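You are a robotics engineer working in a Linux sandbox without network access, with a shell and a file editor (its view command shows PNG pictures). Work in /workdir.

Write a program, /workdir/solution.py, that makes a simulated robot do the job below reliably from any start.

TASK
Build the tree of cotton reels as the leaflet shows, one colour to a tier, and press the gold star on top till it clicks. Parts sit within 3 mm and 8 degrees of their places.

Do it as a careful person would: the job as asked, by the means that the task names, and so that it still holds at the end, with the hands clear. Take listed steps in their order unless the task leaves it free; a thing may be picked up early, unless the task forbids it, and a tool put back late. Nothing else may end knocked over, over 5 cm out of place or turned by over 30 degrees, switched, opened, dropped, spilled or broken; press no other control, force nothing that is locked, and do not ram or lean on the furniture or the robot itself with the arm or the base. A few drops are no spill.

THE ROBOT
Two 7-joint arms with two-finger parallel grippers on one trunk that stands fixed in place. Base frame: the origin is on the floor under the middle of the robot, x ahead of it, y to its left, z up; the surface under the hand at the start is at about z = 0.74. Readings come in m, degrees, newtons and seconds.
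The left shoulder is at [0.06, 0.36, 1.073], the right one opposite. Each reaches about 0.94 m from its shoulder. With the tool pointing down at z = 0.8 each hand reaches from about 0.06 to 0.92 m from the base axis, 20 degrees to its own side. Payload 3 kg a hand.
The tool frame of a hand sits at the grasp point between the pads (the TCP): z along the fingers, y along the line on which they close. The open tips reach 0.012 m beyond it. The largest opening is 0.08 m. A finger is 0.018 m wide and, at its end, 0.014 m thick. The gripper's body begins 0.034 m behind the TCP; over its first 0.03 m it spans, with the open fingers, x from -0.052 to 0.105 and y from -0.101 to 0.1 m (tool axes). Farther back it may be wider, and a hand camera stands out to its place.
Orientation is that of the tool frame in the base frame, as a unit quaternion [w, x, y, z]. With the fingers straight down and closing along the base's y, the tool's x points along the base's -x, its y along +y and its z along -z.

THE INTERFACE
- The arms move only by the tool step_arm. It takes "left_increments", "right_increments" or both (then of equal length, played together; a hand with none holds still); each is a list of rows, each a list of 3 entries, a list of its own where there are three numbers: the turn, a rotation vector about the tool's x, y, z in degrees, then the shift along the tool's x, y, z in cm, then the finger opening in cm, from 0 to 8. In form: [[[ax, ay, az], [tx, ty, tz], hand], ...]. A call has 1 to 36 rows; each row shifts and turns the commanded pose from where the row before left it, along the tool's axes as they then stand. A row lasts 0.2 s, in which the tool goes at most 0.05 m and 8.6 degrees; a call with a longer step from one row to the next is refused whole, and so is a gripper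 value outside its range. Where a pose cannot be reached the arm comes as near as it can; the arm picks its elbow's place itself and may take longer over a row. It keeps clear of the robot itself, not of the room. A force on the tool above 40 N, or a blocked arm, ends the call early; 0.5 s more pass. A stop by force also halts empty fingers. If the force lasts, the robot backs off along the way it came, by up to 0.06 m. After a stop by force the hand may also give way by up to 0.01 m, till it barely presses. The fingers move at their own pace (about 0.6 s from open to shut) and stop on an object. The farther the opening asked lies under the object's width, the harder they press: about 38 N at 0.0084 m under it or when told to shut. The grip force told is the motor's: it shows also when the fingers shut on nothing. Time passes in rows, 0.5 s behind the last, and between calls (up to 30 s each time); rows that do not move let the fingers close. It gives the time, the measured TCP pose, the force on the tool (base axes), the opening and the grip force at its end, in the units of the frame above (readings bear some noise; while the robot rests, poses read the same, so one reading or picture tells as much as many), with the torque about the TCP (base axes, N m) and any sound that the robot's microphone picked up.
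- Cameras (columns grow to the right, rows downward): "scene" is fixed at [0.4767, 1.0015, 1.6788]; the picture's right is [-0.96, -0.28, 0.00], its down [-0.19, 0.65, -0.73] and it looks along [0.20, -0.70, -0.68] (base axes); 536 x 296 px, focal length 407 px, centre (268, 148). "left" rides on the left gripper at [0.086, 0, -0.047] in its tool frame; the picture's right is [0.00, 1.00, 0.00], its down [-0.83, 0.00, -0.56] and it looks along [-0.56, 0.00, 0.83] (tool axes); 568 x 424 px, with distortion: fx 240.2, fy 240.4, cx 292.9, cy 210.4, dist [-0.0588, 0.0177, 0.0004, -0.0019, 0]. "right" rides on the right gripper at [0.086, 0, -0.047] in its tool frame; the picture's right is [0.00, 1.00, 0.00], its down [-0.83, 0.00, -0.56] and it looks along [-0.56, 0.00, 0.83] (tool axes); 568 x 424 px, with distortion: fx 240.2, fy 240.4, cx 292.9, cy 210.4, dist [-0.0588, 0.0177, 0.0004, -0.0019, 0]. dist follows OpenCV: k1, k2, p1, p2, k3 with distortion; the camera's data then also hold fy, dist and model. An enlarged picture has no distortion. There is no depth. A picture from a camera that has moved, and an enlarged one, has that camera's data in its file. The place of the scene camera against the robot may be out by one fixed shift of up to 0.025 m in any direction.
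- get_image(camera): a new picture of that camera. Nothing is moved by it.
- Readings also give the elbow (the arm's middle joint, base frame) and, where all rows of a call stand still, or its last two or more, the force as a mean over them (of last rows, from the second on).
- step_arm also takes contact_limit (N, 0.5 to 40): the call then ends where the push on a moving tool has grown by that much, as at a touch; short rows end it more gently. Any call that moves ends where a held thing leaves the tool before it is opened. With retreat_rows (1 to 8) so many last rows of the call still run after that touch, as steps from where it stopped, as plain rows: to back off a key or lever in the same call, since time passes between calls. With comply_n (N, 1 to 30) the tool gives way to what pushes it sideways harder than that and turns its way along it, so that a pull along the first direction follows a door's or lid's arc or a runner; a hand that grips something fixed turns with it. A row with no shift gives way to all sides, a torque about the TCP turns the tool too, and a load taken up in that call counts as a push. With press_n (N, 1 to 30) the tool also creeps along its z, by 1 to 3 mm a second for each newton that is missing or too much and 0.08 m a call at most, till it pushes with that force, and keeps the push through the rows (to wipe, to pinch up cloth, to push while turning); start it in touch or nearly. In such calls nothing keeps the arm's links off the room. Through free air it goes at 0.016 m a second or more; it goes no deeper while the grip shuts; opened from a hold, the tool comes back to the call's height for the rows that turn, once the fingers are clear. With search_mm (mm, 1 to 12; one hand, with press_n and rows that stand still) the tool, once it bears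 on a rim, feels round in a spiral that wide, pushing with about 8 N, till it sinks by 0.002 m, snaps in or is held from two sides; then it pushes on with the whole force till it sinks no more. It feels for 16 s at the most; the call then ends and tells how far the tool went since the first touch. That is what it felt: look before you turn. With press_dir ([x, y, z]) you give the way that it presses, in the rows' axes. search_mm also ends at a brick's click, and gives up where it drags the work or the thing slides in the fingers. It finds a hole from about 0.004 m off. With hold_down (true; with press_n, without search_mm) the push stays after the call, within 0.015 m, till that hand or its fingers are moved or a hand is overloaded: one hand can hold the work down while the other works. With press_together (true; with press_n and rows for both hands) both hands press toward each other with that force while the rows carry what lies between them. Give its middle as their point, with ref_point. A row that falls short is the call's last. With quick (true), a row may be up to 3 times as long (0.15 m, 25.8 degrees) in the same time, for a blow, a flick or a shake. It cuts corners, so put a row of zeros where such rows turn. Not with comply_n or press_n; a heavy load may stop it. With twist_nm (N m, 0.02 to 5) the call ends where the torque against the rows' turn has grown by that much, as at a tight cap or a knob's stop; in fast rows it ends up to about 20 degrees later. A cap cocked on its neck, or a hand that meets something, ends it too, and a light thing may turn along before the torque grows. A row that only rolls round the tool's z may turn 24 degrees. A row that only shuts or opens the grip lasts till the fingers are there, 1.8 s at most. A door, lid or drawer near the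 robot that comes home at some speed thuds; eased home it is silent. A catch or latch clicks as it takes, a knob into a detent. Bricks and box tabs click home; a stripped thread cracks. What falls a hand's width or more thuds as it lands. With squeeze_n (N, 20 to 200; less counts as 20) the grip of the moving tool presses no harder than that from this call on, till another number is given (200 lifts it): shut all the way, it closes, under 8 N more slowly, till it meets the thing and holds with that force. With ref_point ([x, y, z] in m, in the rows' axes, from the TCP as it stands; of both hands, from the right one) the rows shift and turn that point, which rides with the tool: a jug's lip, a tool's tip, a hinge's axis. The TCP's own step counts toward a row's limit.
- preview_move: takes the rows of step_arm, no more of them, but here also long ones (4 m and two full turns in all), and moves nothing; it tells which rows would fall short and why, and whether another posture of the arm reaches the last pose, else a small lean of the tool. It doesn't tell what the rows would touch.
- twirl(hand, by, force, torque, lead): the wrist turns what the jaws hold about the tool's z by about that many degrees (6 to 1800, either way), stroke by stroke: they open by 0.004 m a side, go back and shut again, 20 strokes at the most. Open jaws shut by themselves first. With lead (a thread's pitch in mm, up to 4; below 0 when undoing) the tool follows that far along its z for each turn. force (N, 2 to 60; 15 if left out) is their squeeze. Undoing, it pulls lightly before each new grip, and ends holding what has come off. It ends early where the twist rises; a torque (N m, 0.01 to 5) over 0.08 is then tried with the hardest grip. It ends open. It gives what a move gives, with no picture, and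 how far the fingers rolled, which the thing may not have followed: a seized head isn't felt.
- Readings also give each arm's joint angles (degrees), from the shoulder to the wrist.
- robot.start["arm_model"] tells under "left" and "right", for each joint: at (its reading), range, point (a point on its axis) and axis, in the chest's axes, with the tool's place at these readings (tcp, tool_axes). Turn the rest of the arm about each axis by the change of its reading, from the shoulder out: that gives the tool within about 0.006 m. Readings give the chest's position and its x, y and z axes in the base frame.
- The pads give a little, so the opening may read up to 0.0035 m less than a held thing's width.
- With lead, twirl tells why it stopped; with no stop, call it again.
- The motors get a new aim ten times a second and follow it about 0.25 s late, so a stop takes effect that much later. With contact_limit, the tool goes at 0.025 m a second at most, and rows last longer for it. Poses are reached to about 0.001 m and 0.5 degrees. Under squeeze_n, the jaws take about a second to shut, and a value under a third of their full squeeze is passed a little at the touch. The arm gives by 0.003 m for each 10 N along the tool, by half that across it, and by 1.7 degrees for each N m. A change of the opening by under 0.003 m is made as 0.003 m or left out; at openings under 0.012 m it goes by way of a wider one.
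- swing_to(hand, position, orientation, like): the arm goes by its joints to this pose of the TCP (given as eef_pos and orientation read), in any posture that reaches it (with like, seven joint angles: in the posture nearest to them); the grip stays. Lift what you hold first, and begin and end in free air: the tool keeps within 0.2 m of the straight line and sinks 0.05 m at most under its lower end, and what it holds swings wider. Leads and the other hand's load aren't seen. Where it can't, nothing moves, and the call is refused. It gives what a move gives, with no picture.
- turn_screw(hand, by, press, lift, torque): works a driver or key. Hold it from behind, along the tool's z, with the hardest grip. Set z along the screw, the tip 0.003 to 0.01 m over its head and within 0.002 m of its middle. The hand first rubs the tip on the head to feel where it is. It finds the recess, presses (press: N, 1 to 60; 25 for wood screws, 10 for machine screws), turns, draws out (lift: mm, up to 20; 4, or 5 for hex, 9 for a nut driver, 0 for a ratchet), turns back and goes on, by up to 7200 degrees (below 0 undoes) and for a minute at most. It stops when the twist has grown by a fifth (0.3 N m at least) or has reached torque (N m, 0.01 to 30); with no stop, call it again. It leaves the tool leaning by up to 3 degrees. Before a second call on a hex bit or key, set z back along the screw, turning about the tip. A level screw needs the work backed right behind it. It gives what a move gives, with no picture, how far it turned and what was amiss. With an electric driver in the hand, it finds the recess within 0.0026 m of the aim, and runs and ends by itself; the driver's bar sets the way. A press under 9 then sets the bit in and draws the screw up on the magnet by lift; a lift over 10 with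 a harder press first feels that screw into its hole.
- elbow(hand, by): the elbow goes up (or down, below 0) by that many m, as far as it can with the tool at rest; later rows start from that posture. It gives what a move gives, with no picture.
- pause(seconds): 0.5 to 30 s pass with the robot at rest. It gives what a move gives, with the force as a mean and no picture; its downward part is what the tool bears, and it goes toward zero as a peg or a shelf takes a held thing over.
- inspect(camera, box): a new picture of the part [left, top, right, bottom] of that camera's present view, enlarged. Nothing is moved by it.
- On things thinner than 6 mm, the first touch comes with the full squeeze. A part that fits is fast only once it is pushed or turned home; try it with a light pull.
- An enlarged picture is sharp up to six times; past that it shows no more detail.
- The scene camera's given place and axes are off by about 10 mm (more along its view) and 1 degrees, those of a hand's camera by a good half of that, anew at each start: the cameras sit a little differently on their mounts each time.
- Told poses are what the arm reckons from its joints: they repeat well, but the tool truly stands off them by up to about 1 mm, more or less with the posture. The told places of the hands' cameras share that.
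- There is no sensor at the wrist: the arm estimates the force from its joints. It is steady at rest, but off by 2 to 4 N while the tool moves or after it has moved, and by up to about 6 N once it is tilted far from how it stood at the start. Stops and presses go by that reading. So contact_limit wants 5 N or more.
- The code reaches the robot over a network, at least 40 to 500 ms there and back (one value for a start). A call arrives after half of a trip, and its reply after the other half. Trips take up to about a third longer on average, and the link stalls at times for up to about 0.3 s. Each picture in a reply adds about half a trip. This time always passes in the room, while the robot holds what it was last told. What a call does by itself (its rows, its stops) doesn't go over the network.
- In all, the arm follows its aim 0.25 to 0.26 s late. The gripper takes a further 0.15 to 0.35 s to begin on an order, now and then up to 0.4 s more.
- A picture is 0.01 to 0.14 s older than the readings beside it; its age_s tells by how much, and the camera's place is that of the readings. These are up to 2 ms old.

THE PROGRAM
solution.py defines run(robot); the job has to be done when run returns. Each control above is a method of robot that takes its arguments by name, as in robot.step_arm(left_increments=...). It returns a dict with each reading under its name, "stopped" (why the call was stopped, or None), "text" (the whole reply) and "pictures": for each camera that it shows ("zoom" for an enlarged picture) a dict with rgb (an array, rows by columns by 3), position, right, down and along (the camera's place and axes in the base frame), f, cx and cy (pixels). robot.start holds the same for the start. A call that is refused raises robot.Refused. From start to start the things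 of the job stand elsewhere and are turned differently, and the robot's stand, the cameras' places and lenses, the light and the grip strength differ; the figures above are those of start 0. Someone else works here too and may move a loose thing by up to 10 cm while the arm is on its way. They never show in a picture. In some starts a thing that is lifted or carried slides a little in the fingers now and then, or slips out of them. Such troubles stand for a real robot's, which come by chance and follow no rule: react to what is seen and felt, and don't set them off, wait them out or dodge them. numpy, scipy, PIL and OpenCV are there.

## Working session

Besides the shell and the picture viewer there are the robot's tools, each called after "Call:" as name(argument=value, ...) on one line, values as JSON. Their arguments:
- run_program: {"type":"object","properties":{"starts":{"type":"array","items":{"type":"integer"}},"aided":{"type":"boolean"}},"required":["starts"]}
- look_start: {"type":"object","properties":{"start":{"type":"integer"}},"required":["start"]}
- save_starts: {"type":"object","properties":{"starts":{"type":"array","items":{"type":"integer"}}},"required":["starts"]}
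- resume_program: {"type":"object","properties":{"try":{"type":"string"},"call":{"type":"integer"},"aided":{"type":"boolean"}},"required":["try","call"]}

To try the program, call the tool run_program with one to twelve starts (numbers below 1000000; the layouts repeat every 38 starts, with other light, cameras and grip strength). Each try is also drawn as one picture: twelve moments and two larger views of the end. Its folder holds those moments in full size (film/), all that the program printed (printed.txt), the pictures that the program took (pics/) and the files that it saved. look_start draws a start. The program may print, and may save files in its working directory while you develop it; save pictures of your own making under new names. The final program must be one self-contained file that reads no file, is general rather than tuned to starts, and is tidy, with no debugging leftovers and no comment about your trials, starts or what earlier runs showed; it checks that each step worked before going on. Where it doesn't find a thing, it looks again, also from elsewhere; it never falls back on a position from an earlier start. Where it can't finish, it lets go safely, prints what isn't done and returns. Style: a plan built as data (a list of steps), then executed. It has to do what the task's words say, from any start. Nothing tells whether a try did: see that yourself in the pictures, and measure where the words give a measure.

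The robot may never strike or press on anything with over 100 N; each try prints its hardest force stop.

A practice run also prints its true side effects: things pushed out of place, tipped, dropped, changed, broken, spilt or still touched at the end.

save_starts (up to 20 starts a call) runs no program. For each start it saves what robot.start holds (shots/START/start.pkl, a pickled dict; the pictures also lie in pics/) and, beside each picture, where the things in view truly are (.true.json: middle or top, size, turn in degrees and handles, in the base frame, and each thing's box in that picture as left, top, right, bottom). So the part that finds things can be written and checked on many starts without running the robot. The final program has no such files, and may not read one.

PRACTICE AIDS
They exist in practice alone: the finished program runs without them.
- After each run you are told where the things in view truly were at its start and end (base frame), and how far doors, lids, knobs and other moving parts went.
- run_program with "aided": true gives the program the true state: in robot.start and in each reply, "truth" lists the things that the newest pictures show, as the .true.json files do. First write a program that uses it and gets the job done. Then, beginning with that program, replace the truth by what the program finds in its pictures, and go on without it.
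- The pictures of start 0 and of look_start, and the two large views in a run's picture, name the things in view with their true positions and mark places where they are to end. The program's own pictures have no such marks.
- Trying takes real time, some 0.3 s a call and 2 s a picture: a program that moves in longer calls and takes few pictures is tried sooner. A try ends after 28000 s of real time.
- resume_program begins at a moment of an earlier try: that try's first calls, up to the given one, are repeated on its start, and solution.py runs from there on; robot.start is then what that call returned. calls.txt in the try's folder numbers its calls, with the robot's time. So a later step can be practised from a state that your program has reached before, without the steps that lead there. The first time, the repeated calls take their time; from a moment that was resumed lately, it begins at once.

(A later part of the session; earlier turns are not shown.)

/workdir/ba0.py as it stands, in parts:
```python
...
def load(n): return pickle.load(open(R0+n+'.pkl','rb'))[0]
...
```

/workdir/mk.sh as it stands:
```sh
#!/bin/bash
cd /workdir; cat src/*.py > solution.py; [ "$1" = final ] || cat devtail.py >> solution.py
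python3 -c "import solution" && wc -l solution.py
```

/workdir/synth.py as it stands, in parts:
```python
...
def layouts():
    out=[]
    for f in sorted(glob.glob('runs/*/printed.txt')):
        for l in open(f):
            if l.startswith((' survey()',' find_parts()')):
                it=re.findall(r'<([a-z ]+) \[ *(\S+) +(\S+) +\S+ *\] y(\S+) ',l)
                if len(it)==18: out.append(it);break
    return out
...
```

```bash
cd /workdir && cat src/80_job.py; cat devtail.py
```

```text
# ---------------------------------------------------------------------------------------------
# The job
# ---------------------------------------------------------------------------------------------

ATTEMPTS = 10
TOUCH, BUMP = 7.0, 10.0
FIRM_IN_FINGERS, FIRM = 18.0, 36.0


class Builder:
    def __init__(self, robot):
        self.scene = Scene(robot)
        self.clicked = False

    def carry_out(self, step):
        """Does a step of the plan, and after a mishap does it again. Tells whether it got done."""
        for attempt in range(ATTEMPTS):
            try:
                if attempt:
                    self.recover()
                step.action(self, *step.details)
                return True
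            except Trouble as trouble:
                print(f"Trouble: {trouble}")
        return False

    def recover(self):
        scene, where = self.scene, self.scene.active.pose.p
        self.free_hand()
        if scene.stood:
            scene.locate_tree()
            if scene.missing():
                scene.search(where)

    # The steps of the plan

    def get_bearings(self):
        self.scene.find_base()
        for hand in self.scene.hands:
            self.scene.calibrate(hand)

    def find_parts(self):
        for look in self.scene.sweep():
            self.scene.take_stock(look)
        if self.scene.missing():
            self.scene.search(self.scene.tree[0].pose.p)

    def fit_part(self, shape, disc_shape, socket):
        """Takes a loose part of that shape and seats it, by way of free spots if it has to."""
        disc = self.scene.disc(disc_shape)
        for _ in range(6):
            goal = self.socket_goal(disc, socket)
            if any(Part(shape, goal.pose).meets(part) for part in self.scene.tree if part.shape is shape):
                return
            carry = self.choose_carry(shape, goal)
            self.pick(carry)
            if carry.goal is goal:
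                self.seat(carry.hand, disc, socket)
            else:
                self.set_down(carry.hand, carry.goal)
        raise Trouble(f"the {shape.name} gets no nearer to its place")

    def check_reels(self, reel, disc_shape):
        """Looks whether each peg of the disc still has its reel, and fills any that is empty."""
        scene = self.scene
        look = scene.locate_tree()
        for part in [part for part in scene.tree if part.shape is reel]:
            if has_gone(look.view, part, scene.others(part) + look.hiding):
                scene.tree.remove(part)
        for peg in range(len(disc_shape.pegs)):
            self.fit_part(reel, disc_shape, peg)

    def true_up(self, shape):
        """Turns a tier by the tip of its post until it lines up with the base."""
        scene, tier = self.scene, self.scene.disc(shape)
        for _ in range(5):
            scene.locate_tree()
            error = wrap(scene.tree[0].pose.yaw - tier.pose.yaw, shape.period)
            if abs(error) < 1.2:
                return
            tip = tier.pose.apply((shape.height + 0.004) * UP)
            hand = min(scene.hands, key=lambda hand: apart(hand.shoulder, tip))
            self.close_in(hand, Stance(tip, hand.heading(tip), 0.0), 2 * POST_RADIUS + RELEASE_GAP)
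            hand.set_opening(0.0)
            hand.move(replace(hand.aim, yaw=hand.aim.yaw + error))
            scene.move_disc(tier, tier.pose @ upright(0, 0, 0, error))
            self.let_go(hand)
        raise Trouble(f"the {shape.name} does not line up with the base")

    def press_star(self):
        """Unless it has clicked already, pushes the star home with the fingertips on its two level arms."""
        scene, star = self.scene, self.scene.disc(STAR)
        if not self.clicked:
            arms = star.pose.apply((STAR.grip_heights[0] + 0.012) * UP)
            hand = min(scene.hands, key=lambda hand: apart(hand.shoulder, arms))
            hand.opening = 0.024
            over = scene.above(hand, Stance(arms, wrap(star.pose.yaw, 180), 0.0))
            scene.travel(hand, over)
            hand.trim(over, 0.0005)
            hand.heard = ""
            hand.lower(hand.pose.p[2] - arms[2] + 0.02, FIRM, shift=0.002)
            self.listen(hand)
            hand.move(over)
        if not self.clicked:
            raise Trouble("the star has not clicked")

    def stand_clear(self):
        self.scene.park()

    # Choosing

    def socket_goal(self, disc, socket):
        """Where a part ends that goes on that peg of the disc, or on its post."""
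        at = (disc.shape.deck + POST_HEIGHT) * UP if socket == POST else disc.shape.pegs[socket]
        return Goal(upright(*disc.pose.apply(at), self.scene.tree[0].pose.yaw))

    def choose_carry(self, shape, goal):
        """The next carry toward getting a part of that shape to the goal, after a fresh look."""
        scene = self.scene

        def effort(part):
            crowding = sum(max(0.0, 0.045 + other.shape.radius - apart(part.middle, other.middle)) for other in scene.others(part))
            return not part.fallen, apart(part.middle, goal.pose.p) + 5 * crowding

        if not scene.about(shape):
            raise Trouble(f"no {shape.name} is to be seen")
        expected = min(scene.about(shape), key=effort).middle
        scene.look_round(expected)
        part = min(scene.about(shape), key=lambda part: apart(part.middle, expected), default=None)
        if part is None or apart(part.middle, expected) > 0.14:
            raise Trouble(f"the {shape.name} has gone from its place")
        carry = Planner(scene, part).toward(goal)
        return self.make_room(part) if carry is NO_CARRY else carry

    def make_room(self, blocked):
        """A carry that takes a neighbour away from a part that neither hand can get at."""
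        scene = self.scene
        top = max(number for number, part in enumerate(scene.tree) if part.shape.pegs)
        movable = [part for part in scene.loose + scene.tree[top + 1:] if part is not blocked]
        for part in sorted(movable, key=lambda part: apart(part.middle, blocked.middle) - part.shape.radius)[:4]:
            planner = Planner(scene, part)
            carry = cheapest(planner.carry(spot) for spot in planner.spots(part.middle, 30)
                             if apart(spot.pose.p, blocked.middle) > part.shape.radius + 0.12)
            if carry is not NO_CARRY and apart(part.middle, blocked.middle) < part.shape.radius + 0.1:
                if part in scene.tree:
                    scene.tree.remove(part)
                    scene.loose.append(part)
                return carry
        raise Trouble(f"neither hand can get at the {blocked.shape.name}")

    # Handling

    def close_in(self, hand, stance, opening):
        """Brings the open fingers down to the stance."""
        hand.opening = opening
        over = self.scene.above(hand, stance)
        self.scene.travel(hand, over)
        hand.trim(over, 0.0007)
        if hand.lower(over.p[2] - stance.p[2], BUMP) and hand.pose.p[2] > stance.p[2] + 0.003:
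            hand.failed.append(stance)
            raise Trouble("something is in the way of the fingers")

    def pick(self, carry):
        scene, hand, part, grasp = self.scene, carry.hand, carry.part, carry.grasp
        hand.opening = grasp.opening
        scene.travel(hand, scene.above(hand, grasp.stance))
        seen = scene.look_at(hand, part)
        if seen.score < GOOD_FIT:
            scene.loose.remove(part)
            hand.failed.append(grasp.stance)
            raise Trouble(f"the {part.shape.name} is no longer where it was")
        tool, part.pose = seen.pose @ part.pose.inverse() @ grasp.stance.pose, seen.pose
        yaw = grasp.stance.yaw + wrap(bearing(tool.R[:, 1]) - 90 - grasp.stance.yaw)
        self.close_in(hand, Stance(tool.p, yaw, grasp.stance.tilt), grasp.opening)
        hand.set_opening(0.0)
        if abs(hand.width - grasp.width + 0.001) > 0.003:
            hand.failed.append(grasp.stance)
            raise Trouble(f"the fingers have not closed on the {part.shape.name}")
        seen = scene.look_at(hand, part)
        scene.loose.remove(part)
        hand.held = Part(part.shape, seen.pose if seen.score > 0.3 else part.pose).held_at(hand.pose)

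    def placing(self, hand, goal, keep_yaw=False):
        """The best stance in which the hand can put what it holds on the goal."""
        options = placings(hand, hand.held, hand.width, goal, self.scene.ground())
        stance = best_placing(options, hand.aim.yaw, keep_yaw or goal.fixes_turn(hand.held.shape))[1]
        if stance is None:
            raise Trouble(f"the {hand.held.shape.name} cannot be put there as it sits in the fingers")
        return stance

    def take_aim(self, hand, disc, socket):
        """Looks at the held part and at the disc from close by. Gives the stance that seats the part."""
        scene = self.scene
        for _ in range(4):
            scene.travel(hand, scene.sight(hand, self.placing(hand, self.socket_goal(disc, socket)), disc))
            scene.check_grip(hand)
            if not scene.follow_disc(hand.look(disc.corners), hand.in_the_way(), disc):
                scene.locate_tree()
                continue
            place = self.placing(hand, self.socket_goal(disc, socket), keep_yaw=True)
            if abs(place.yaw - hand.aim.yaw) < 10 and abs(place.tilt - hand.aim.tilt) < 3:
                return place
        raise Trouble("the part cannot be lined up with its place")

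    def seat(self, hand, disc, socket):
        """Puts the held part on its peg or post, lets go, and looks whether it has stayed there."""
        scene, shape = self.scene, hand.held.shape
        if not any(self.slip_over(hand, disc, socket, feel=attempt > 0) for attempt in range(4)):
            raise Trouble(f"the {shape.name} does not go down over its place")
        goal, now = self.socket_goal(disc, socket).pose, hand.pose @ hand.held.pose
        part = Part(shape, upright(*goal.p[:2], max(goal.p[2], now.p[2]), now.yaw))
        self.let_go(hand, part)
        seen = scene.look_at(hand, part)
        scene.loose.remove(part)
        if seen.score < GOOD_FIT or np.linalg.norm(seen.pose.p - part.pose.p) > 0.004:
            raise Trouble(f"the {shape.name} has not stayed in its place")
        scene.tree.append(Part(shape, upright(*goal.p, seen.pose.yaw)))

    def slip_over(self, hand, disc, socket, feel):
        """Lowers the held part over its peg or post. Tells whether it went down; if not, it is lifted again."""
        entry = SPIGOT_HEIGHT if socket == POST else PEG_HEIGHT
        place = self.take_aim(hand, disc, socket)
        over = self.scene.above(hand, place)

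        def short():
            return hand.pose.p[2] - place.p[2]

        self.scene.travel(hand, over)
        hand.heard = ""
        if not hand.lower(over.p[2] - place.p[2] - entry - 0.004, BUMP):
            hand.trim(place, 0.00035)
            hand.lower(entry + 0.01, TOUCH, shift=0.003)
            if feel and abs(short() - entry) < 0.003:
                hand.feel_for_hole()
            if hand.held.shape is STAR and short() < entry - 0.003:
                if not self.listen(hand):
                    hand.lower(short() + 0.008, FIRM_IN_FINGERS, shift=0.002)
                    self.listen(hand)
                return True
            if 0.003 < short() < entry - 0.002:
                hand.lower(short() + 0.006, TOUCH, shift=0.003)
            if short() < 0.003:
                return True
        hand.move(hand.aim.at_least(over.p[2]))
        return False

    def listen(self, hand):
        self.clicked |= "snap" in hand.heard or "click" in hand.heard
        return self.clicked

    def set_down(self, hand, goal):
        """Puts the held part on a free spot of the table."""
        scene = self.scene
        scene.travel(hand, scene.above(hand, self.placing(hand, goal)))
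        scene.check_grip(hand)
        place = self.placing(hand, goal)
        scene.travel(hand, scene.above(hand, place))
        if not hand.lower(hand.aim.p[2] - place.p[2] - 0.006, BUMP):
            hand.lower(0.014, TOUCH, shift=0.003)
        if hand.pose.p[2] > place.p[2] + 0.005:
            hand.failed.append(place)
            raise Trouble("the spot is not free")
        self.let_go(hand, Part(hand.held.shape, goal.pose, fallen=goal.pose.lean > 45))

    def let_go(self, hand, left=None):
        """Opens the fingers and lifts them clear. Left is the part as it then stands."""
        hand.ease()
        hand.held = None
        self.scene.loose += [left] * bool(left)
        hand.set_opening(hand.width + RELEASE_GAP)
        hand.move(hand.drawn_in(self.scene.above(hand, hand.aim)))

    def free_hand(self):
        """Leaves the working hand empty and clear of everything. What it holds goes on the table."""
        scene, hand = self.scene, self.scene.active
        if not hand.held:
            return self.let_go(hand)
        hand.move(hand.drawn_in(scene.above(hand, hand.aim)))
        shape, ground = hand.held.shape, scene.ground()
        spots = list(islice(scene.free_spots(shape, hand.pose.p, ground), 30))
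        lying = [resting(shape, turn("z", way) @ turn("y", 90)) for way in range(0, 180, 45) if not shape.period]
        goals = [Goal(spot, shape.sway) for spot in spots] + [Goal(pose.shifted(spot.p)) for spot in spots for pose in lying]
        for goal in goals:
            if placings(hand, hand.held, hand.width, goal, ground):
                return self.set_down(hand, goal)
        raise Trouble(f"there is no place to put the {shape.name} down")


Step = namedtuple("Step", "text action details")


def make_plan():
    plan = [Step("find the base", Builder.get_bearings, ()), Step("find the parts", Builder.find_parts, ())]
    for disc, reel, cover in LEAFLET:
        far_first = sorted(range(len(disc.pegs)), key=lambda peg: -disc.pegs[peg][0])
        plan += [Step(f"put {reel.name} {number} of {len(far_first)} on the {disc.name}", Builder.fit_part, (reel, disc, peg))
                 for number, peg in enumerate(far_first, 1)]
        plan.append(Step(f"see that the {disc.name} has all its reels", Builder.check_reels, (reel, disc)))
        if disc is not BASE:
            plan.append(Step(f"see that the {disc.name} is still lined up", Builder.true_up, (disc,)))
        plan.append(Step(f"put the {cover.name} on the post of the {disc.name}", Builder.fit_part, (cover, disc, POST)))
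        if cover is not STAR:
            plan.append(Step(f"line the {cover.name} up with the base", Builder.true_up, (cover,)))
    return plan + [Step("press the star till it clicks", Builder.press_star, ()),
                   Step("take the hands clear", Builder.stand_clear, ())]


def run(robot):
    builder, plan = Builder(robot), make_plan()
    for number, step in enumerate(plan):
        if not builder.carry_out(step):
            print("Not done: " + "; ".join(later.text for later in plan[number:]))
            with suppress(Trouble):
                builder.free_hand()
                builder.stand_clear()
            return
        print(f"Done: {step.text}")


# ======================= development logging (not part of the final program) =======================
import time as _time, pickle as _pickle, traceback as _tb
np.set_printoptions(precision=4, suppress=True, linewidth=200)
_n = [0]; _log = []; _B = [None]
class _Rec:
    def __init__(s, r): s.r = r; s.start = r.start; s.Refused = r.Refused
    def __getattr__(s, name):
        def call(**kw):
            out = getattr(s.r, name)(**kw); _n[0] += 1
            pics = {k: dict(v, rgb=cv2.imencode('.png', v['rgb'])[1]) for k, v in (out.get('pictures') or {}).items()}
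            _log.append((name, kw, dict(out, pictures=pics)))
            if name == 'step_arm':
                h = 'left' if 'left_increments' in kw else 'right'
                extra = [l[:150] for l in out['text'].split('\n') if not l.startswith(('left_', 'right_', 'clock', 'chest', 'left joints', 'right joints'))]
                print('   #%d t%.1f %s rows %d %s -> %s F%s w%.4f q%s %s' % (_n[0], out['clock'], h[0], len(kw[h + '_increments']), {k: v for k, v in kw.items() if 'incr' not in k and k != 'press_dir'} or '', out[h + '_eef_pos'], out[h + '_force'], out[h + '_gripper_width'], [round(q) for q in out[h + '_joint angles']], extra or ''))
            elif name == 'swing_to':
                print('   #%d t%.1f swing_to %s %s q%s' % (_n[0], out['clock'], kw['hand'], out[kw['hand'] + '_eef_pos'], out[kw['hand'] + '_joint angles']), out['stopped'] or '')
            elif name != 'pause':
                print('   #%d t%.1f %s %s' % (_n[0], out.get('clock', 0), name, {k: v for k, v in kw.items() if 'incr' not in k}))
            return out
        return call
def _f(x):
    if isinstance(x, Part): return '<%s %s>' % (x.shape.name, _f(x.pose))
    if isinstance(x, Pose): return '%s y%.1f l%.1f' % (x.p, x.yaw, x.lean)
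    if isinstance(x, Stance): return 'St(%s y%.1f t%.1f)' % (x.p, x.yaw, x.tilt)
    if isinstance(x, Fit): return 'Fit(%s s%.2f)' % (_f(x.pose), x.score)
    if isinstance(x, Carry): return 'Carry(%.2f %s %s %s -> %s)' % (x.cost, _f(x.hand), _f(x.part), _f(x.grasp), _f(x.goal))
    if isinstance(x, Goal): return 'Goal(%s%s)' % (_f(x.pose), ' sway' if x.sway else '')
    if isinstance(x, Grasp): return '%s w%.3f o%.3f' % (_f(x.stance), x.width, x.opening)
    if isinstance(x, (Look, Planner)): return ''
    if isinstance(x, (Hand, Shape)): return x.name
    if isinstance(x, (View, Scene, Builder, Ground)): return ''
    if isinstance(x, list) and len(x) > 0 and all(isinstance(y, Part) and y.shape.name == 'fingers' for y in x[:1]): return ''
    if isinstance(x, (list, tuple)): return '[' + ', '.join(_f(y) for y in x) + ']'
    if isinstance(x, float): return '%.4g' % x
    return str(x)
def _trace(owner, name, args=True, after=None):
    fn = owner[name] if isinstance(owner, dict) else getattr(owner, name)
    def w(*a, **k):
        t = _time.process_time(); out = fn(*a, **k)
        print(' %s(%s) = %s %s [%.1fs]' % (name, ' '.join(_f(x) for x in a).strip() if args else '', _f(out), after(*a) if after else '', _time.process_time() - t))
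        return out
    if isinstance(owner, dict): owner[name] = w
    else: setattr(owner, name, w)
_fit0 = fit; _last = []
def fit(*a, **k):
    out = _fit0(*a, **k); _last.append(out); return out
def _fits(*a):
    s = ' '.join(_f(x) for x in _last[-13:]); _last.clear(); return s
def _grip(sc, h):
    best = max(_last, key=lambda f: f.score); s = 'scores %s held %s' % ([round(f.score, 2) for f in _last], _f(h.held)); _last.clear(); return s
def _clear(owner, name):
    fn = getattr(owner, name)
    def w(*a, **k): _last.clear(); return fn(*a, **k)
    setattr(owner, name, w)
_fp0 = find_standing
def find_standing(*a, **k):
    _last.clear(); out = _fp0(*a, **k)
    sc = {id(f.pose): f.score for f in _last}
    print(' find_parts: ' + ' '.join('<%s %s y%.0f s%.2f>' % (p.shape.name, p.pose.p.round(3), p.pose.yaw, sc.get(id(p.pose), -1)) for p in out)); return out
def _top(*a):
    s = ' '.join('%.2f' % x for x in sorted((f.score for f in _last), reverse=True)[:8]); _last.clear(); return s
def _gclear(name):
    fn = globals()[name]
    def w(*a, **k): _last.clear(); return fn(*a, **k)
    globals()[name] = w
_trace(globals(), 'find_fallen', False, after=lambda v, s, *a: s.name + ' ' + _top()); _gclear('find_fallen')
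_trace(globals(), 'find_base_roughly', False, after=_top); _gclear('find_base_roughly')
_hg0 = has_gone
def has_gone(view, part, others):
    _last.clear(); out = _hg0(view, part, others); print(' has_gone', _f(part), out, _top()); return out
_trace(Scene, 'confirm', after=_top); _clear(Scene, 'confirm')
_trace(globals(), 'solve_mount', False)
_trace(Scene, 'calibrate', after=lambda s, h: (h.mount, h.cast))
_trace(Scene, 'follow_disc', after=_fits); _clear(Scene, 'follow_disc')
_trace(Scene, 'check_grip', after=_grip); _clear(Scene, 'check_grip')
_trace(Scene, 'sight', False)
for _name in ('choose_carry', 'take_aim', 'make_room'): _trace(Builder, _name)
for _name in ('relay', 'turn_round'): _trace(Planner, _name)
_trace(Scene, 'look_at')
_trace(Builder, 'pick', False, after=lambda b, c: _f(c.hand.held))
_trace(Builder, 'find_parts', after=lambda b: (_f(b.scene.loose), cv2.imwrite('bare%d.png' % _n[0], (b.scene.bare * 128 + b.scene.ground().covered * 127).astype(np.uint8))))
_run0 = run
def run(robot):
    try: _run0(_Rec(robot))
    except Exception: print(_tb.format_exc())
    finally:
        _pickle.dump((robot.start, _log), open('log.pkl', 'wb')); print('calls', _n[0], 'cpu', _time.process_time())
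```

```bash
cd /workdir && cat brief.sh; ls runs | tail -20; sed -n 735,800p runs/015_start6/printed.txt | cut -c1-330
```

```text
#!/bin/bash
# brief.sh RUN : troubles per start
for d in runs/$1_start*; do echo "== $d: $(grep -c '^Done' $d/printed.txt) done; $(tail -1 $d/printed.txt | cut -c1-60)"; grep -n "^Trouble\|^Not done\|Traceback\|Error\|^INJECT" $d/printed.txt | cut -c1-150 | awk -F: '{k=$2$3; if(k!=p) print; p=k}' | head -${2:-8}; done
010_start0
011_start0
012_start1
012_start2
012_start3
012_start4
013_start4
014_start4
015_start1
015_start10
015_start11
015_start12
015_start13
015_start3
015_start4
015_start5
015_start6
015_start7
015_start8
015_start9
   #607 t1029.4 l rows 2  -> [0.7459, 0.1216, 0.9298] F[0.9, -0.7, 1.5] w0.0085 q[18, 40, 2, 81, -1, 59, 1] 
   #608 t1030.4 l rows 1  -> [0.7459, 0.1216, 0.9298] F[1.5, -0.6, 1.4] w0.0085 q[18, 40, 2, 81, -1, 59, 2] 
   #609 t1031.6 l rows 1  -> [0.746, 0.1217, 0.9304] F[1.4, -0.6, 1.4] w0.0089 q[18, 40, 2, 81, -1, 59, 2] 
   #610 t1033.0 l rows 2  -> [0.746, 0.1216, 0.9307] F[1.2, -0.5, 1.5] w0.0189 q[18, 40, 2, 81, -1, 59, 2] 
   #611 t1034.2 l rows 1  -> [0.746, 0.1213, 0.9563] F[1.0, -0.2, -1.5] w0.0189 q[18, 38, 2, 80, -1, 62, 2] 
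   #612 t1036.5 l rows 7  -> [0.7382, 0.1241, 1.0196] F[2.7, 0.4, 0.1] w0.0189 q[18, 50, 2, 49, -1, 97, 0] 
   #614 t0.0 inspect {'camera': 'left', 'box': [146, 45, 439, 328]}
 follow_disc(<small tier [0.7459 0.1217 0.8603] y-1.5 l0.0>) = True Fit([0.7459 0.1217 0.8601] y-1.5 l0.1 s0.88) [0.1s]
 follow_disc(<base [0.747  0.1215 0.7403] y-0.4 l0.0>) = True Fit([0.747  0.1215 0.7401] y-0.4 l0.0 s0.98) [0.1s]
 follow_disc(<large tier [0.7463 0.1216 0.8073] y-1.1 l0.0>) = True Fit([0.7463 0.1216 0.8074] y-1.1 l0.0 s0.86) [0.1s]
 follow_disc(<small tier [0.7459 0.1217 0.8603] y-1.5 l0.0>) = True Fit([0.7459 0.1217 0.86  ] y-1.5 l0.1 s0.88) [0.1s]
Done: see that the small tier is still lined up
   #615 t1043.0 l rows 17  -> [0.4208, 0.4901, 1.0534] F[0.3, -0.6, -0.6] w0.0189 q[-3, -29, -16, 149, -9, 59, -12] 
   #616 t1044.1 swing_to left [0.4209, 0.49, 1.0533] q[-2.9, -29.1, -16.2, 149.3, -9.0, 59.1, -12.3] 
   #617 t1048.6 r rows 18  -> [0.8518, -0.179, 0.8879] F[-0.7, -0.9, 1.6] w0.0422 q[7, 63, 11, 48, -11, 65, 4] 
   #619 t0.0 inspect {'camera': 'right', 'box': [88, 0, 496, 316]}
 find_parts: <star [ 0.913 -0.163  0.74 ] y30 s0.83>
 relay(Goal([0.7459 0.1217 0.9133] y-0.4 l0.0)) = Carry(inf None None None -> None)  [0.0s]
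Trouble: neither hand can get at the star
   #620 t1055.7 r rows 1  -> [0.8517, -0.1792, 0.888] F[-0.6, -0.9, 1.6] w0.0422 q[7, 63, 11, 48, -11, 65, 4] 
   #621 t1057.2 r rows 2  -> [0.8515, -0.1789, 0.8888] F[-0.6, -1.2, 0.9] w0.0522 q[7, 63, 12, 48, -11, 65, 4] 
   #622 t1058.2 r rows 1  -> [0.8515, -0.1789, 0.8888] F[-0.6, -1.1, 0.9] w0.0522 q[7, 63, 12, 48, -11, 65, 4] 
   #623 t1063.0 r rows 18  -> [0.4198, -0.49, 1.0529] F[-1.0, 0.5, 0.9] w0.0522 q[-21, -28, 1, 150, 0, 58, -20] 
   #624 t1064.1 swing_to right [0.4199, -0.49, 1.0529] q[-21.0, -28.2, 1.2, 149.7, 0.5, 58.2, -20.2] 
   #625 t1068.4 l rows 17  -> [0.7377, 0.1235, 1.0187] F[1.2, 0.8, 1.5] w0.0189 q[18, 50, 2, 48, -1, 97, 0] 
   #627 t0.0 inspect {'camera': 'left', 'box': [147, 46, 440, 329]}
 follow_disc(<small tier [0.7459 0.1219 0.8603] y-1.5 l0.1>) = True Fit([0.7459 0.1219 0.8601] y-1.5 l0.1 s0.88) [0.1s]
 follow_disc(<base [0.747  0.1217 0.7403] y-0.4 l0.0>) = True Fit([0.747  0.1217 0.7401] y-0.4 l0.0 s0.98) [0.1s]
 follow_disc(<large tier [0.7463 0.1219 0.8073] y-1.0 l0.0>) = True Fit([0.7463 0.1219 0.8075] y-1.0 l0.0 s0.89) [0.1s]
 follow_disc(<small tier [0.7459 0.1219 0.8603] y-1.5 l0.1>) = True Fit([0.7459 0.1219 0.8601] y-1.5 l0.1 s0.87) [0.1s]
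   #628 t1075.1 l rows 17  -> [0.4196, 0.49, 1.0526] F[0.6, 0.5, 0.9] w0.0189 q[-3, -29, -16, 150, -9, 59, -13] 
   #629 t1076.1 swing_to left [0.4199, 0.4898, 1.0526] q[-2.9, -29.2, -16.2, 149.5, -9.1, 58.9, -12.7] 
   #630 t1080.6 r rows 18  -> [0.8521, -0.1784, 0.8881] F[-1.9, 0.1, 0.3] w0.0522 q[7, 63, 12, 48, -11, 65, 4] 
   #632 t0.0 inspect {'camera': 'right', 'box': [88, 0, 496, 316]}
 find_parts: <star [ 0.912 -0.162  0.74 ] y29 s0.84>
 relay(Goal([0.7459 0.1219 0.9133] y-0.4 l0.0)) = Carry(inf None None None -> None)  [0.0s]
Trouble: neither hand can get at the star
   #633 t1088.0 r rows 1  -> [0.8521, -0.1785, 0.8883] F[-1.9, 0.2, 0.2] w0.0522 q[7, 63, 12, 48, -11, 65, 4] 
   #634 t1089.7 r rows 2  -> [0.852, -0.1787, 0.8891] F[-1.7, 0.1, -0.1] w0.0622 q[7, 63, 12, 48, -11, 65, 4] 
   #635 t1090.7 r rows 1  -> [0.852, -0.1787, 0.8891] F[-1.7, 0.1, -0.1] w0.0622 q[7, 63, 12, 48, -11, 65, 4] 
   #636 t1095.2 r rows 18  -> [0.4196, -0.4896, 1.0534] F[-1.7, 1.0, 1.3] w0.0622 q[-22, -28, 2, 150, 1, 59, -21] 
   #637 t1096.3 swing_to right [0.4198, -0.4896, 1.0533] q[-21.5, -28.0, 1.6, 149.5, 0.9, 58.6, -20.6] 
   #638 t1100.6 l rows 17  -> [0.7373, 0.1242, 1.0191] F[0.1, 0.8, 0.1] w0.0189 q[18, 49, 2, 49, -1, 96, 1] 
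   #640 t0.0 inspect {'camera': 'left', 'box': [146, 46, 439, 328]}
 follow_disc(<small tier [0.7461 0.1219 0.8603] y-1.5 l0.1>) = True Fit([0.7461 0.1219 0.8601] y-1.5 l0.1 s0.90) [0.1s]
 follow_disc(<base [0.7471 0.1217 0.7403] y-0.4 l0.0>) = True Fit([0.7471 0.1217 0.7401] y-0.4 l0.0 s0.98) [0.1s]
 follow_disc(<large tier [0.7464 0.1219 0.8073] y-1.0 l0.0>) = True Fit([0.7464 0.1219 0.8075] y-1.0 l0.0 s0.87) [0.1s]
 follow_disc(<small tier [0.7461 0.1219 0.8603] y-1.5 l0.2>) = True Fit([0.7461 0.1219 0.8601] y-1.5 l0.1 s0.88) [0.1s]
   #641 t1107.3 l rows 17  -> [0.4196, 0.4896, 1.0526] F[0.7, 0.0, 0.0] w0.0189 q[-3, -29, -16, 149, -9, 59, -12] 
   #642 t1108.3 swing_to left [0.4197, 0.4895, 1.0526] q[-2.6, -29.1, -16.3, 149.4, -9.2, 59.2, -12.4] 
   #643 t1112.8 r rows 18  -> [0.8517, -0.1779, 0.8876] F[-1.1, -0.2, 0.8] w0.0622 q[7, 63, 12, 48, -12, 65, 4] 
   #645 t0.0 inspect {'camera': 'right', 'box': [88, 0, 497, 316]}
 find_parts: <star [ 0.913 -0.162  0.74 ] y30 s0.84>
 relay(Goal([0.7461 0.1219 0.9133] y-0.4 l0.0)) = Carry(inf None None None -> None)  [0.0s]
Trouble: neither hand can get at the star
   #646 t1120.0 r rows 1  -> [0.8516, -0.1778, 0.8878] F[-1.1, -0.3, 0.7] w0.0622 q[7, 63, 12, 48, -12, 65, 4] 
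   #647 t1121.6 r rows 2  -> [0.8516, -0.1778, 0.8877] F[-1.1, -0.3, 0.7] w0.0722 q[7, 63, 12, 48, -12, 65, 4] 
   #648 t1122.7 r rows 1  -> [0.8516, -0.1778, 0.8878] F[-1.0, -0.3, 0.6] w0.0722 q[7, 63, 12, 48, -12, 65, 4] 
   #649 t1127.2 r rows 18  -> [0.4195, -0.4896, 1.0533] F[-1.4, 1.6, -0.4] w0.0722 q[-22, -28, 2, 150, 1, 58, -21] 
   #650 t1128.3 swing_to right [0.4199, -0.4902, 1.0532] q[-22.0, -28.1, 2.0, 149.5, 1.1, 58.5, -20.8] 
   #651 t1132.7 l rows 17  -> [0.7381, 0.1238, 1.0188] F[0.5, -1.6, 0.7] w0.0189 q[18, 50, 2, 48, -1, 97, 1] 
   #653 t0.0 inspect {'camera': 'left', 'box': [146, 46, 440, 329]}
 follow_disc(<small tier [0.7461 0.1219 0.8603] y-1.5 l0.3>) = True Fit([0.7461 0.1219 0.8601] y-1.5 l0.2 s0.88) [0.1s]
 follow_disc(<base [0.7472 0.1217 0.7403] y-0.4 l0.0>) = True Fit([0.7472 0.1217 0.7401] y-0.4 l0.0 s0.98) [0.1s]
 follow_disc(<large tier [0.7465 0.1219 0.8073] y-1.0 l0.0>) = True Fit([0.7465 0.1219 0.8074] y-1.0 l0.0 s0.86) [0.1s]
 follow_disc(<small tier [0.7461 0.1219 0.8603] y-1.5 l0.4>) = True Fit([0.7461 0.1219 0.8601] y-1.5 l0.3 s0.87) [0.1s]
```

```bash
cd /workdir && cat dev.py; cat resume.py; cat synth.py
```

```text
import glob,pickle,types,sys
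def source(upto='99'):
    return ''.join(open(f).read() for f in sorted(glob.glob('/workdir/src/*.py')) if f.split('/')[-1][:2]<=upto)
def module(upto='99'):
    m=types.ModuleType('sol');sys.modules['sol']=m
    open('/tmp/sol_dev.py','w').write(source(upto))
    exec(compile(source(upto),'/tmp/sol_dev.py','exec'),m.__dict__);return m
def pk(run,n): return pickle.load(open(glob.glob(f'/workdir/runs/{run:03d}_*')[0]+f'/{n}.pkl','rb'))
import numpy as np,cv2
PAL=np.array([[200,200,200],[200,140,60],[0,160,0],[220,0,0],[255,255,0]],np.float32)
def classes(v): return np.clip(np.tensordot(v.shares,PAL,(0,0)),0,255).astype(np.uint8)[...,::-1].copy()
def bright(v): return (255*(np.clip(v.smooth[...,::-1],0,255)/255.)**0.6).astype(np.uint8).copy()
def overlay(S,v,parts,im=None,col=(255,255,0)):
    im=bright(v) if im is None else im
    d=S.draw(v,parts,np.array([0,0]),v.size);k=d.colour+10*d.owner
    e=np.zeros(k.shape,bool);e[1:]|=k[1:]!=k[:-1];e[:,1:]|=k[:,1:]!=k[:,:-1]
    im[e]=(im[e]*0.4+np.array(col)*0.6);return im

def undist(p):
    if 'dist' not in p: return p
    K=np.array([[p['f'],0,p['cx']-.5],[0,p['fy'],p['cy']-.5],[0,0,1]]);K2=K.copy();K2[1,1]=p['f']
    m=cv2.initUndistortRectifyMap(K,np.array(p['dist']),None,K2,p['rgb'].shape[1::-1],cv2.CV_32FC1)
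    return dict(p,rgb=cv2.remap(p['rgb'],*m,cv2.INTER_CUBIC))
def sub(p,a,b):
    p=glob.glob(f'/workdir/src/{p}*')[0] if p[:2].isdigit() else p
    s=open(p).read();assert s.count(a)==1,(p,a,s.count(a));open(p,'w').write(s.replace(a,b))
def folder(run,start='*'): return glob.glob(f'/workdir/runs/{run:03d}_start{start}')[0]
def log(run,start='*'):
    st,L=pickle.load(open(folder(run,start)+'/log.pkl','rb'));return st,[None]+L
def mounts(run,start='*'):
    import re
    out={}
    for l in open(folder(run,start)+'/printed.txt'):
        m=re.match(r' calibrate\((\w+)\) = None (\(.*\)) \[',l)
        if m: out[m[1]]=eval(m[2],{'array':np.array})
    return out
def pic(L,n):
    p=next(iter(L[n][2]['pictures'].values()));return dict(p,rgb=cv2.imdecode(p['rgb'],1))
"""resume.py RUN START CALL [script.py]: builds solution.py that goes on from that call of that try."""
import sys,pickle,base64,zlib,types,io,contextlib,copy,subprocess,os
import numpy as np,cv2
from dev import *
run,start,N=int(sys.argv[1]),sys.argv[2],int(sys.argv[3])
st,L=log(run,start)
src=open(folder(run,start)+'/solution.py').read().split('# ======================= development logging')[0]
m=types.ModuleType('old');sys.modules['old']=m;exec(compile(src,'old','exec'),m.__dict__)
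class Stop(BaseException): pass
B=[];init=m.Builder.__init__
def hook(self,r): B.append(self);init(self,r)
m.Builder.__init__=hook
class Fake:
    start=st;n=0
    class Refused(Exception): pass
    def __getattr__(s,name):
        def call(**kw):
            s.n+=1;e=L[s.n];assert e[0]==name,(s.n,name,e[0])
            if s.n==N: raise Stop
            return dict(e[2],pictures={k:dict(p,rgb=cv2.imdecode(p['rgb'],1)) for k,p in e[2]['pictures'].items()})
        return call
out=io.StringIO()
try:
    with contextlib.redirect_stdout(out): m.run(Fake())
except Stop: pass
sc=B[0].scene
P=lambda p:p and (p.shape.name,p.pose.p,p.pose.R)
T=lambda s:(s.p,s.yaw,s.tilt)
state=dict(start={k:v for k,v in st.items() if k!='pictures'},pics={h:dict(st['pictures'][h],rgb=cv2.imencode('.jpg',st['pictures'][h]['rgb'])[1]) for h in ('left','right')},
  step=out.getvalue().count('Done:'),table=sc.table,bare=sc.bare,stood=list(sc.stood),tree=[P(p) for p in sc.tree],loose=[P(p) for p in sc.loose],active=sc.hands.index(sc.active),
  hands=[dict(mount=h.mount,cast=h.cast,table_tint=h.table_tint,opening=h.opening,held=P(h.held),aim=T(h.aim),commanded=(h.commanded.p,h.commanded.R)) for h in sc.hands])
print('step',state['step'],'tree',len(sc.tree),'loose',len(sc.loose),'held',[h['held'] and h['held'][0] for h in state['hands']],L[N][0],L[N][2].get('stopped'))
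blob=base64.b64encode(zlib.compress(pickle.dumps(state))).decode()
script=open(sys.argv[4]).read() if len(sys.argv)>4 else 'def script(builder, robot):\n    pass\n'
subprocess.run(['./mk.sh'])
open('solution.py','a').write(f'''
_STATE = {blob!r}
import base64 as _b64, zlib as _z
{script}
_init0, _plan0 = Builder.__init__, make_plan
def _init(self, robot):
    S = _pickle.loads(_z.decompress(_b64.b64decode(_STATE))); now = robot.start
    robot.start = dict(S['start'], pictures={{h: dict(p, rgb=cv2.imdecode(p['rgb'], 1)) for h, p in S['pics'].items()}})
    _init0(self, robot); sc = self.scene
    shapes = {{s.name: s for s in (BASE, *KIT)}}
    P = lambda p: p and Part(shapes[p[0]], Pose(p[1], p[2]))
    sc.table, sc.bare, sc.stood = S['table'], S['bare'], S['stood']
    sc.tree, sc.loose, sc.active = [P(p) for p in S['tree']], [P(p) for p in S['loose']], sc.hands[S['active']]
    for h, s in zip(sc.hands, S['hands']):
        h.mount, h.cast, h.table_tint, h.opening, h.held = s['mount'], s['cast'], s['table_tint'], s['opening'], P(s['held'])
        h.aim, h.commanded, h.reading = Stance(*s['aim']), Pose(*s['commanded']), now
    if now.get('stopped'): sc.active.resync()
    self._step = S['step']; _B[0] = self
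    self._more = script(self, robot)
def make_plan():
    b = _B[0]
    return [] if b._more is False else _plan0()[b._step:][:b._more]
Builder.__init__ = _init
''')
subprocess.run(['python3','-c','import solution'])
import re,pickle,time,sys,numpy as np,glob
from dev import *
S=module()
class R:
    start=pickle.load(open('shots/0/start.pkl','rb'))
    class Refused(Exception): pass
def layouts():
    out=[]
    for f in sorted(glob.glob('runs/*/printed.txt')):
        for l in open(f):
            if l.startswith((' survey()',' find_parts()')):
                it=re.findall(r'<([a-z ]+) \[ *(\S+) +(\S+) +\S+ *\] y(\S+) ',l)
                if len(it)==18: out.append(it);break
    return out
SH={s.name:s for s in S.KIT}
def scene(it,placed=0):
    b=S.Builder(R);sc=b.scene
    sc.tree=[S.Part(S.BASE,S.upright(0.747,0.12,0.74,0))]
    sc.loose=[S.Part(SH[n],S.upright(float(x),float(y),0.74,float(a))) for n,x,y,a in it]
    sc.stood=[p.middle for p in sc.loose]
    P=S.map_points(0.74);sc.bare=(P[...,0]>0.55)&(P[...,0]<0.98)&(np.abs(P[...,1])<0.46)
    steps=[s for s in S.make_plan() if s.action is S.Builder.fit_part]
    for st in steps[:placed]:
        shape,disc,sock=st.details;g=b.socket_goal(sc.disc(disc),sock)
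        p=min(sc.about(shape),key=lambda p:S.apart(p.middle,g.pose.p));sc.loose.remove(p);sc.tree.append(S.Part(shape,g.pose))
    shape,disc,sock=steps[placed].details
    return b,sc,shape,b.socket_goal(sc.disc(disc),sock)
def show(c):
    if c.cost==np.inf: return 'NONE'
    s=c.grasp.stance
    return '%.2f %s y%.0f t%.0f w%.3f o%.3f -> %s l%.0f sway%.0f'%(c.cost,c.hand.name,s.yaw,s.tilt,c.grasp.width,c.grasp.opening,c.goal.pose.p.round(3),c.goal.pose.lean,c.goal.sway)
if __name__=='__main__':
    L=layouts();print(len(L))
    for k in (0,7,8,13,14,17):
        b,sc,shape,g=scene(L[0],k);t=time.time()
        print(k,shape.name,show(S.Planner(sc,sc.about(shape)[0]).toward(g)),round(time.time()-t,1))
    rng=np.random.default_rng(int(sys.argv[1]))
    for n in range(20):
        k=rng.choice([0,1,2,3,4,5,6,8,9,10,11,12,14,15,16])
        b,sc,shape,g=scene(L[rng.integers(len(L))],k)
        p=min(sc.about(shape),key=lambda p:S.apart(p.middle,g.pose.p));sc.loose.remove(p)
        gr=sc.ground()
        while True:
            xy=p.pose.p+np.r_[rng.normal(0,0.05,2),0];way=rng.uniform(0,180)
            q=S.Part(shape,S.resting(shape,S.turn('z',way)@S.turn('y',90)).shifted(xy),True)
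            if xy[0]>0.57 and abs(xy[1])<0.44 and not gr.covered[S.map_cells(q.corners)].any(): break
        sc.loose.append(q);t=time.time()
        c=S.Planner(sc,q).toward(g);extra=''
        if c.cost==np.inf:
            try: c=b.make_room(q);extra='ROOM '+c.part.shape.name
            except S.Trouble as e: extra=str(e)
        print(k,xy.round(2),round(way),'gap %.3f'%S.distance_to(gr.covered)[S.map_cells(q.corners)].min(),show(c),extra,round(time.time()-t,1),flush=True)
```

```bash
cd /workdir && ls shots/6 shots/6/pics; python3 - <<'E'
import json,glob
for s in range(38):
    seen={}
    for f in glob.glob(f'shots/{s}/pics/*.true.json'):
        d=json.load(open(f))
        if s==0 and not seen: print(str(d)[:600])
        for t in (d if isinstance(d,list) else d.get('things',d)):
            seen[t['name']]=t
    print(s,len(seen),[(k,[round(x,3) for x in v.get('middle',v.get('top'))],v.get('turn')) for k,v in seen.items() if 'star' in k or 'tier' in k or 'disc' in k])
E
```

```text
shots/6:
pics
start.pkl

shots/6/pics:
000_left.json
000_left.png
000_left.true.json
000_right.json
000_right.png
000_right.true.json
000_scene.json
000_scene.png
000_scene.true.json
{'time_s': 0.0, 'things': [{'name': 'tree base', 'centre': [0.747, 0.12, 0.779], 'size': [0.196, 0.196, 0.079], 'yaw': -90.0, 'tilt': 0, 'foot_top_z': [0.74, 0.819], 'box': [233, 139, 293, 186]}, {'name': 'green cotton reel', 'centre': [0.596, 0.406, 0.762], 'size': [0.032, 0.032, 0.044], 'yaw': -48.0, 'tilt': 0, 'foot_top_z': [0.74, 0.784], 'box': [279, 232, 291, 252]}, {'name': 'green cotton reel', 'centre': [0.599, 0.329, 0.762], 'size': [0.032, 0.032, 0.044], 'yaw': -31.0, 'tilt': 0, 'foot_top_z': [0.74, 0.784], 'box': [285, 210, 297, 229]}, {'name': 'green cotton reel', 'centre': [0.598, Traceback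 (most recent call last):
  File "<stdin>", line 9, in <module>
TypeError: 'NoneType' object is not iterable
```

```bash
cd /workdir && python3 - <<'E'
import json,glob
for s in range(38):
    seen={}
    for f in glob.glob(f'shots/{s}/pics/*.true.json'):
        d=json.load(open(f))
        for t in d['things']:
            if 'reel' not in t['name']: seen[t['name']]=t
    print(s,[(k,v['centre'][:2],v['yaw']) for k,v in seen.items() if 'base' not in k])
E
python3 - <<'E'
import sys; sys.path.insert(0,'/workdir')
import os; os.chdir('/workdir')
sys.argv=['x','0']
from synth import *
for it in layouts():
    print([ (n,x,y,a) for n,x,y,a in it if 'reel' not in n])
E
```

```text
0 [('large round tier', [0.869, 0.325], -67.0), ('small round tier', [0.878, -0.033], -76.0)]
1 [('large round tier', [0.849, 0.316], -75.0), ('small round tier', [0.865, -0.035], -70.0)]
2 [('large round tier', [0.855, 0.318], -73.0), ('small round tier', [0.865, -0.035], -70.0)]
3 [('large round tier', [0.854, 0.33], -73.0), ('small round tier', [0.865, -0.035], -70.0)]
4 [('large round tier', [0.839, 0.33], -81.0), ('small round tier', [0.881, -0.035], -75.0)]
5 [('large round tier', [0.866, 0.334], -65.0), ('small round tier', [0.865, -0.035], -70.0)]
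6 [('large round tier', [0.843, 0.311], -80.0), ('small round tier', [0.865, -0.035], -70.0)]
7 [('large round tier', [0.866, 0.32], -73.0), ('small round tier', [0.857, -0.036], -70.0)]
8 [('large round tier', [0.846, 0.329], -74.0), ('small round tier', [0.88, -0.038], -75.0)]
9 [('large round tier', [0.853, 0.317], -72.0), ('small round tier', [0.881, -0.036], -70.0)]
10 [('large round tier', [0.86, 0.316], -79.0), ('small round tier', [0.865, -0.035], -70.0)]
11 [('large round tier', [0.849, 0.315], -70.0), ('small round tier', [0.865, -0.035], -70.0)]
12 [('large round tier', [0.849, 0.315], -70.0), ('small round tier', [0.865, -0.035], -70.0)]
13 [('large round tier', [0.856, 0.321], -75.0), ('small round tier', [0.879, -0.038], -86.0)]
14 [('large round tier', [0.849, 0.315], -70.0), ('small round tier', [0.863, -0.038], -76.0)]
15 [('large round tier', [0.871, 0.319], -72.0), ('small round tier', [0.857, -0.037], -92.0)]
16 [('large round tier', [0.841, 0.312], -90.0), ('small round tier', [0.865, -0.035], -70.0)]
17 [('large round tier', [0.866, 0.316], -78.0), ('small round tier', [0.883, -0.034], -73.0)]
18 [('large round tier', [0.848, 0.331], -71.0), ('small round tier', [0.865, -0.035], -70.0)]
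19 [('large round tier', [0.849, 0.315], -70.0), ('small round tier', [0.865, -0.044], -83.0)]
20 [('large round tier', [0.854, 0.315], -77.0), ('small round tier', [0.899, -0.04], -89.0)]
21 [('large round tier', [0.871, 0.339], -68.0), ('small round tier', [0.881, -0.032], -82.0)]
22 [('large round tier', [0.855, 0.328], -75.0), ('small round tier', [0.897, -0.04], -81.0)]
23 [('large round tier', [0.857, 0.325], -78.0), ('small round tier', [0.865, -0.035], -70.0)]
24 [('large round tier', [0.864, 0.33], -73.0), ('small round tier', [0.853, -0.038], -96.0)]
25 [('large round tier', [0.849, 0.315], -70.0), ('small round tier', [0.889, -0.037], -72.0)]
26 [('large round tier', [0.854, 0.318], -75.0), ('small round tier', [0.865, -0.035], -70.0)]
27 [('large round tier', [0.849, 0.315], -70.0), ('small round tier', [0.855, -0.037], -70.0)]
28 [('large round tier', [0.845, 0.312], -82.0), ('small round tier', [0.865, -0.035], -70.0)]
29 [('large round tier', [0.868, 0.301], -93.0), ('small round tier', [0.889, -0.042], -80.0)]
30 [('large round tier', [0.845, 0.309], -78.0), ('small round tier', [0.877, -0.032], -75.0)]
31 [('large round tier', [0.897, 0.337], -72.0), ('small round tier', [0.877, -0.038], -74.0)]
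32 [('large round tier', [0.876, 0.319], -66.0), ('small round tier', [0.865, -0.035], -70.0)]
33 [('large round tier', [0.868, 0.328], -66.0), ('small round tier', [0.865, -0.035], -70.0)]
34 [('large round tier', [0.849, 0.315], -70.0), ('small round tier', [0.865, -0.035], -70.0)]
35 [('large round tier', [0.854, 0.332], -78.0), ('small round tier', [0.865, -0.035], -70.0)]
36 [('large round tier', [0.859, 0.324], -72.0), ('small round tier', [0.865, -0.035], -70.0)]
37 [('large round tier', [0.849, 0.321], -80.0), ('small round tier', [0.887, -0.038], -82.0)]
[('large tier', '0.8692', '0.3259', '23.2'), ('small tier', '0.8785', '-0.0302', '15.9'), ('star', '0.8986', '-0.1698', '-21.2')]
[('large tier', '0.8558', '0.3198', '17.0'), ('small tier', '0.866', '-0.0349', '21.0'), ('star', '0.8309', '-0.1663', '22.1')]
[('large tier', '0.8396', '0.3298', '9.5'), ('small tier', '0.8831', '-0.0362', '14.2'), ('star', '0.8923', '-0.1808', '157.0')]
[('large tier', '0.8481', '0.3171', '15.6'), ('small tier', '0.8666', '-0.0351', '21.5'), ('star', '0.8745', '-0.1691', '-12.3')]
[('large tier', '0.8589', '0.3174', '11.4'), ('small tier', '0.8657', '-0.0333', '21.4'), ('star', '0.8953', '-0.1608', '7.9')]
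[('large tier', '0.8502', '0.3154', '20.0'), ('small tier', '0.8675', '-0.0362', '20.7'), ('star', '0.8834', '-0.1863', '-20.7')]
[('large tier', '0.8506', '0.3146', '20.0'), ('small tier', '0.8671', '-0.0346', '20.6'), ('star', '0.8696', '-0.1742', '8.3')]
[('large tier', '0.8563', '0.3223', '14.8'), ('small tier', '0.8799', '-0.0392', '4.9'), ('star', '0.9262', '-0.1506', '-26.4')]
[('large tier', '0.8562', '0.3302', '16.6'), ('small tier', '0.8671', '-0.0334', '21.0'), ('star', '0.9099', '-0.1523', '9.1')]
[('large tier', '0.8397', '0.3297', '9.7'), ('small tier', '0.8831', '-0.0357', '14.2'), ('star', '0.8921', '-0.18', '-21.4')]
[('large tier', '0.8672', '0.3333', '25.9'), ('small tier', '0.8665', '-0.0339', '20.1'), ('star', '0.8624', '-0.1686', '13.4')]
[('large tier', '0.8441', '0.3131', '11.0'), ('small tier', '0.8676', '-0.0345', '21.6'), ('star', '0.9113', '-0.1615', '27.9')]
[('large tier', '0.8659', '0.3222', '17.5'), ('small tier', '0.8587', '-0.0364', '21.0'), ('star', '0.8434', '-0.1926', '0.9')]
[('large tier', '0.8478', '0.3291', '15.6'), ('small tier', '0.8823', '-0.0381', '16.3'), ('star', '0.8153', '-0.1751', '4.0')]
[('large tier', '0.854', '0.3186', '18.2'), ('small tier', '0.8819', '-0.0343', '21.2'), ('star', '0.903', '-0.1652', '-6.2')]
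```

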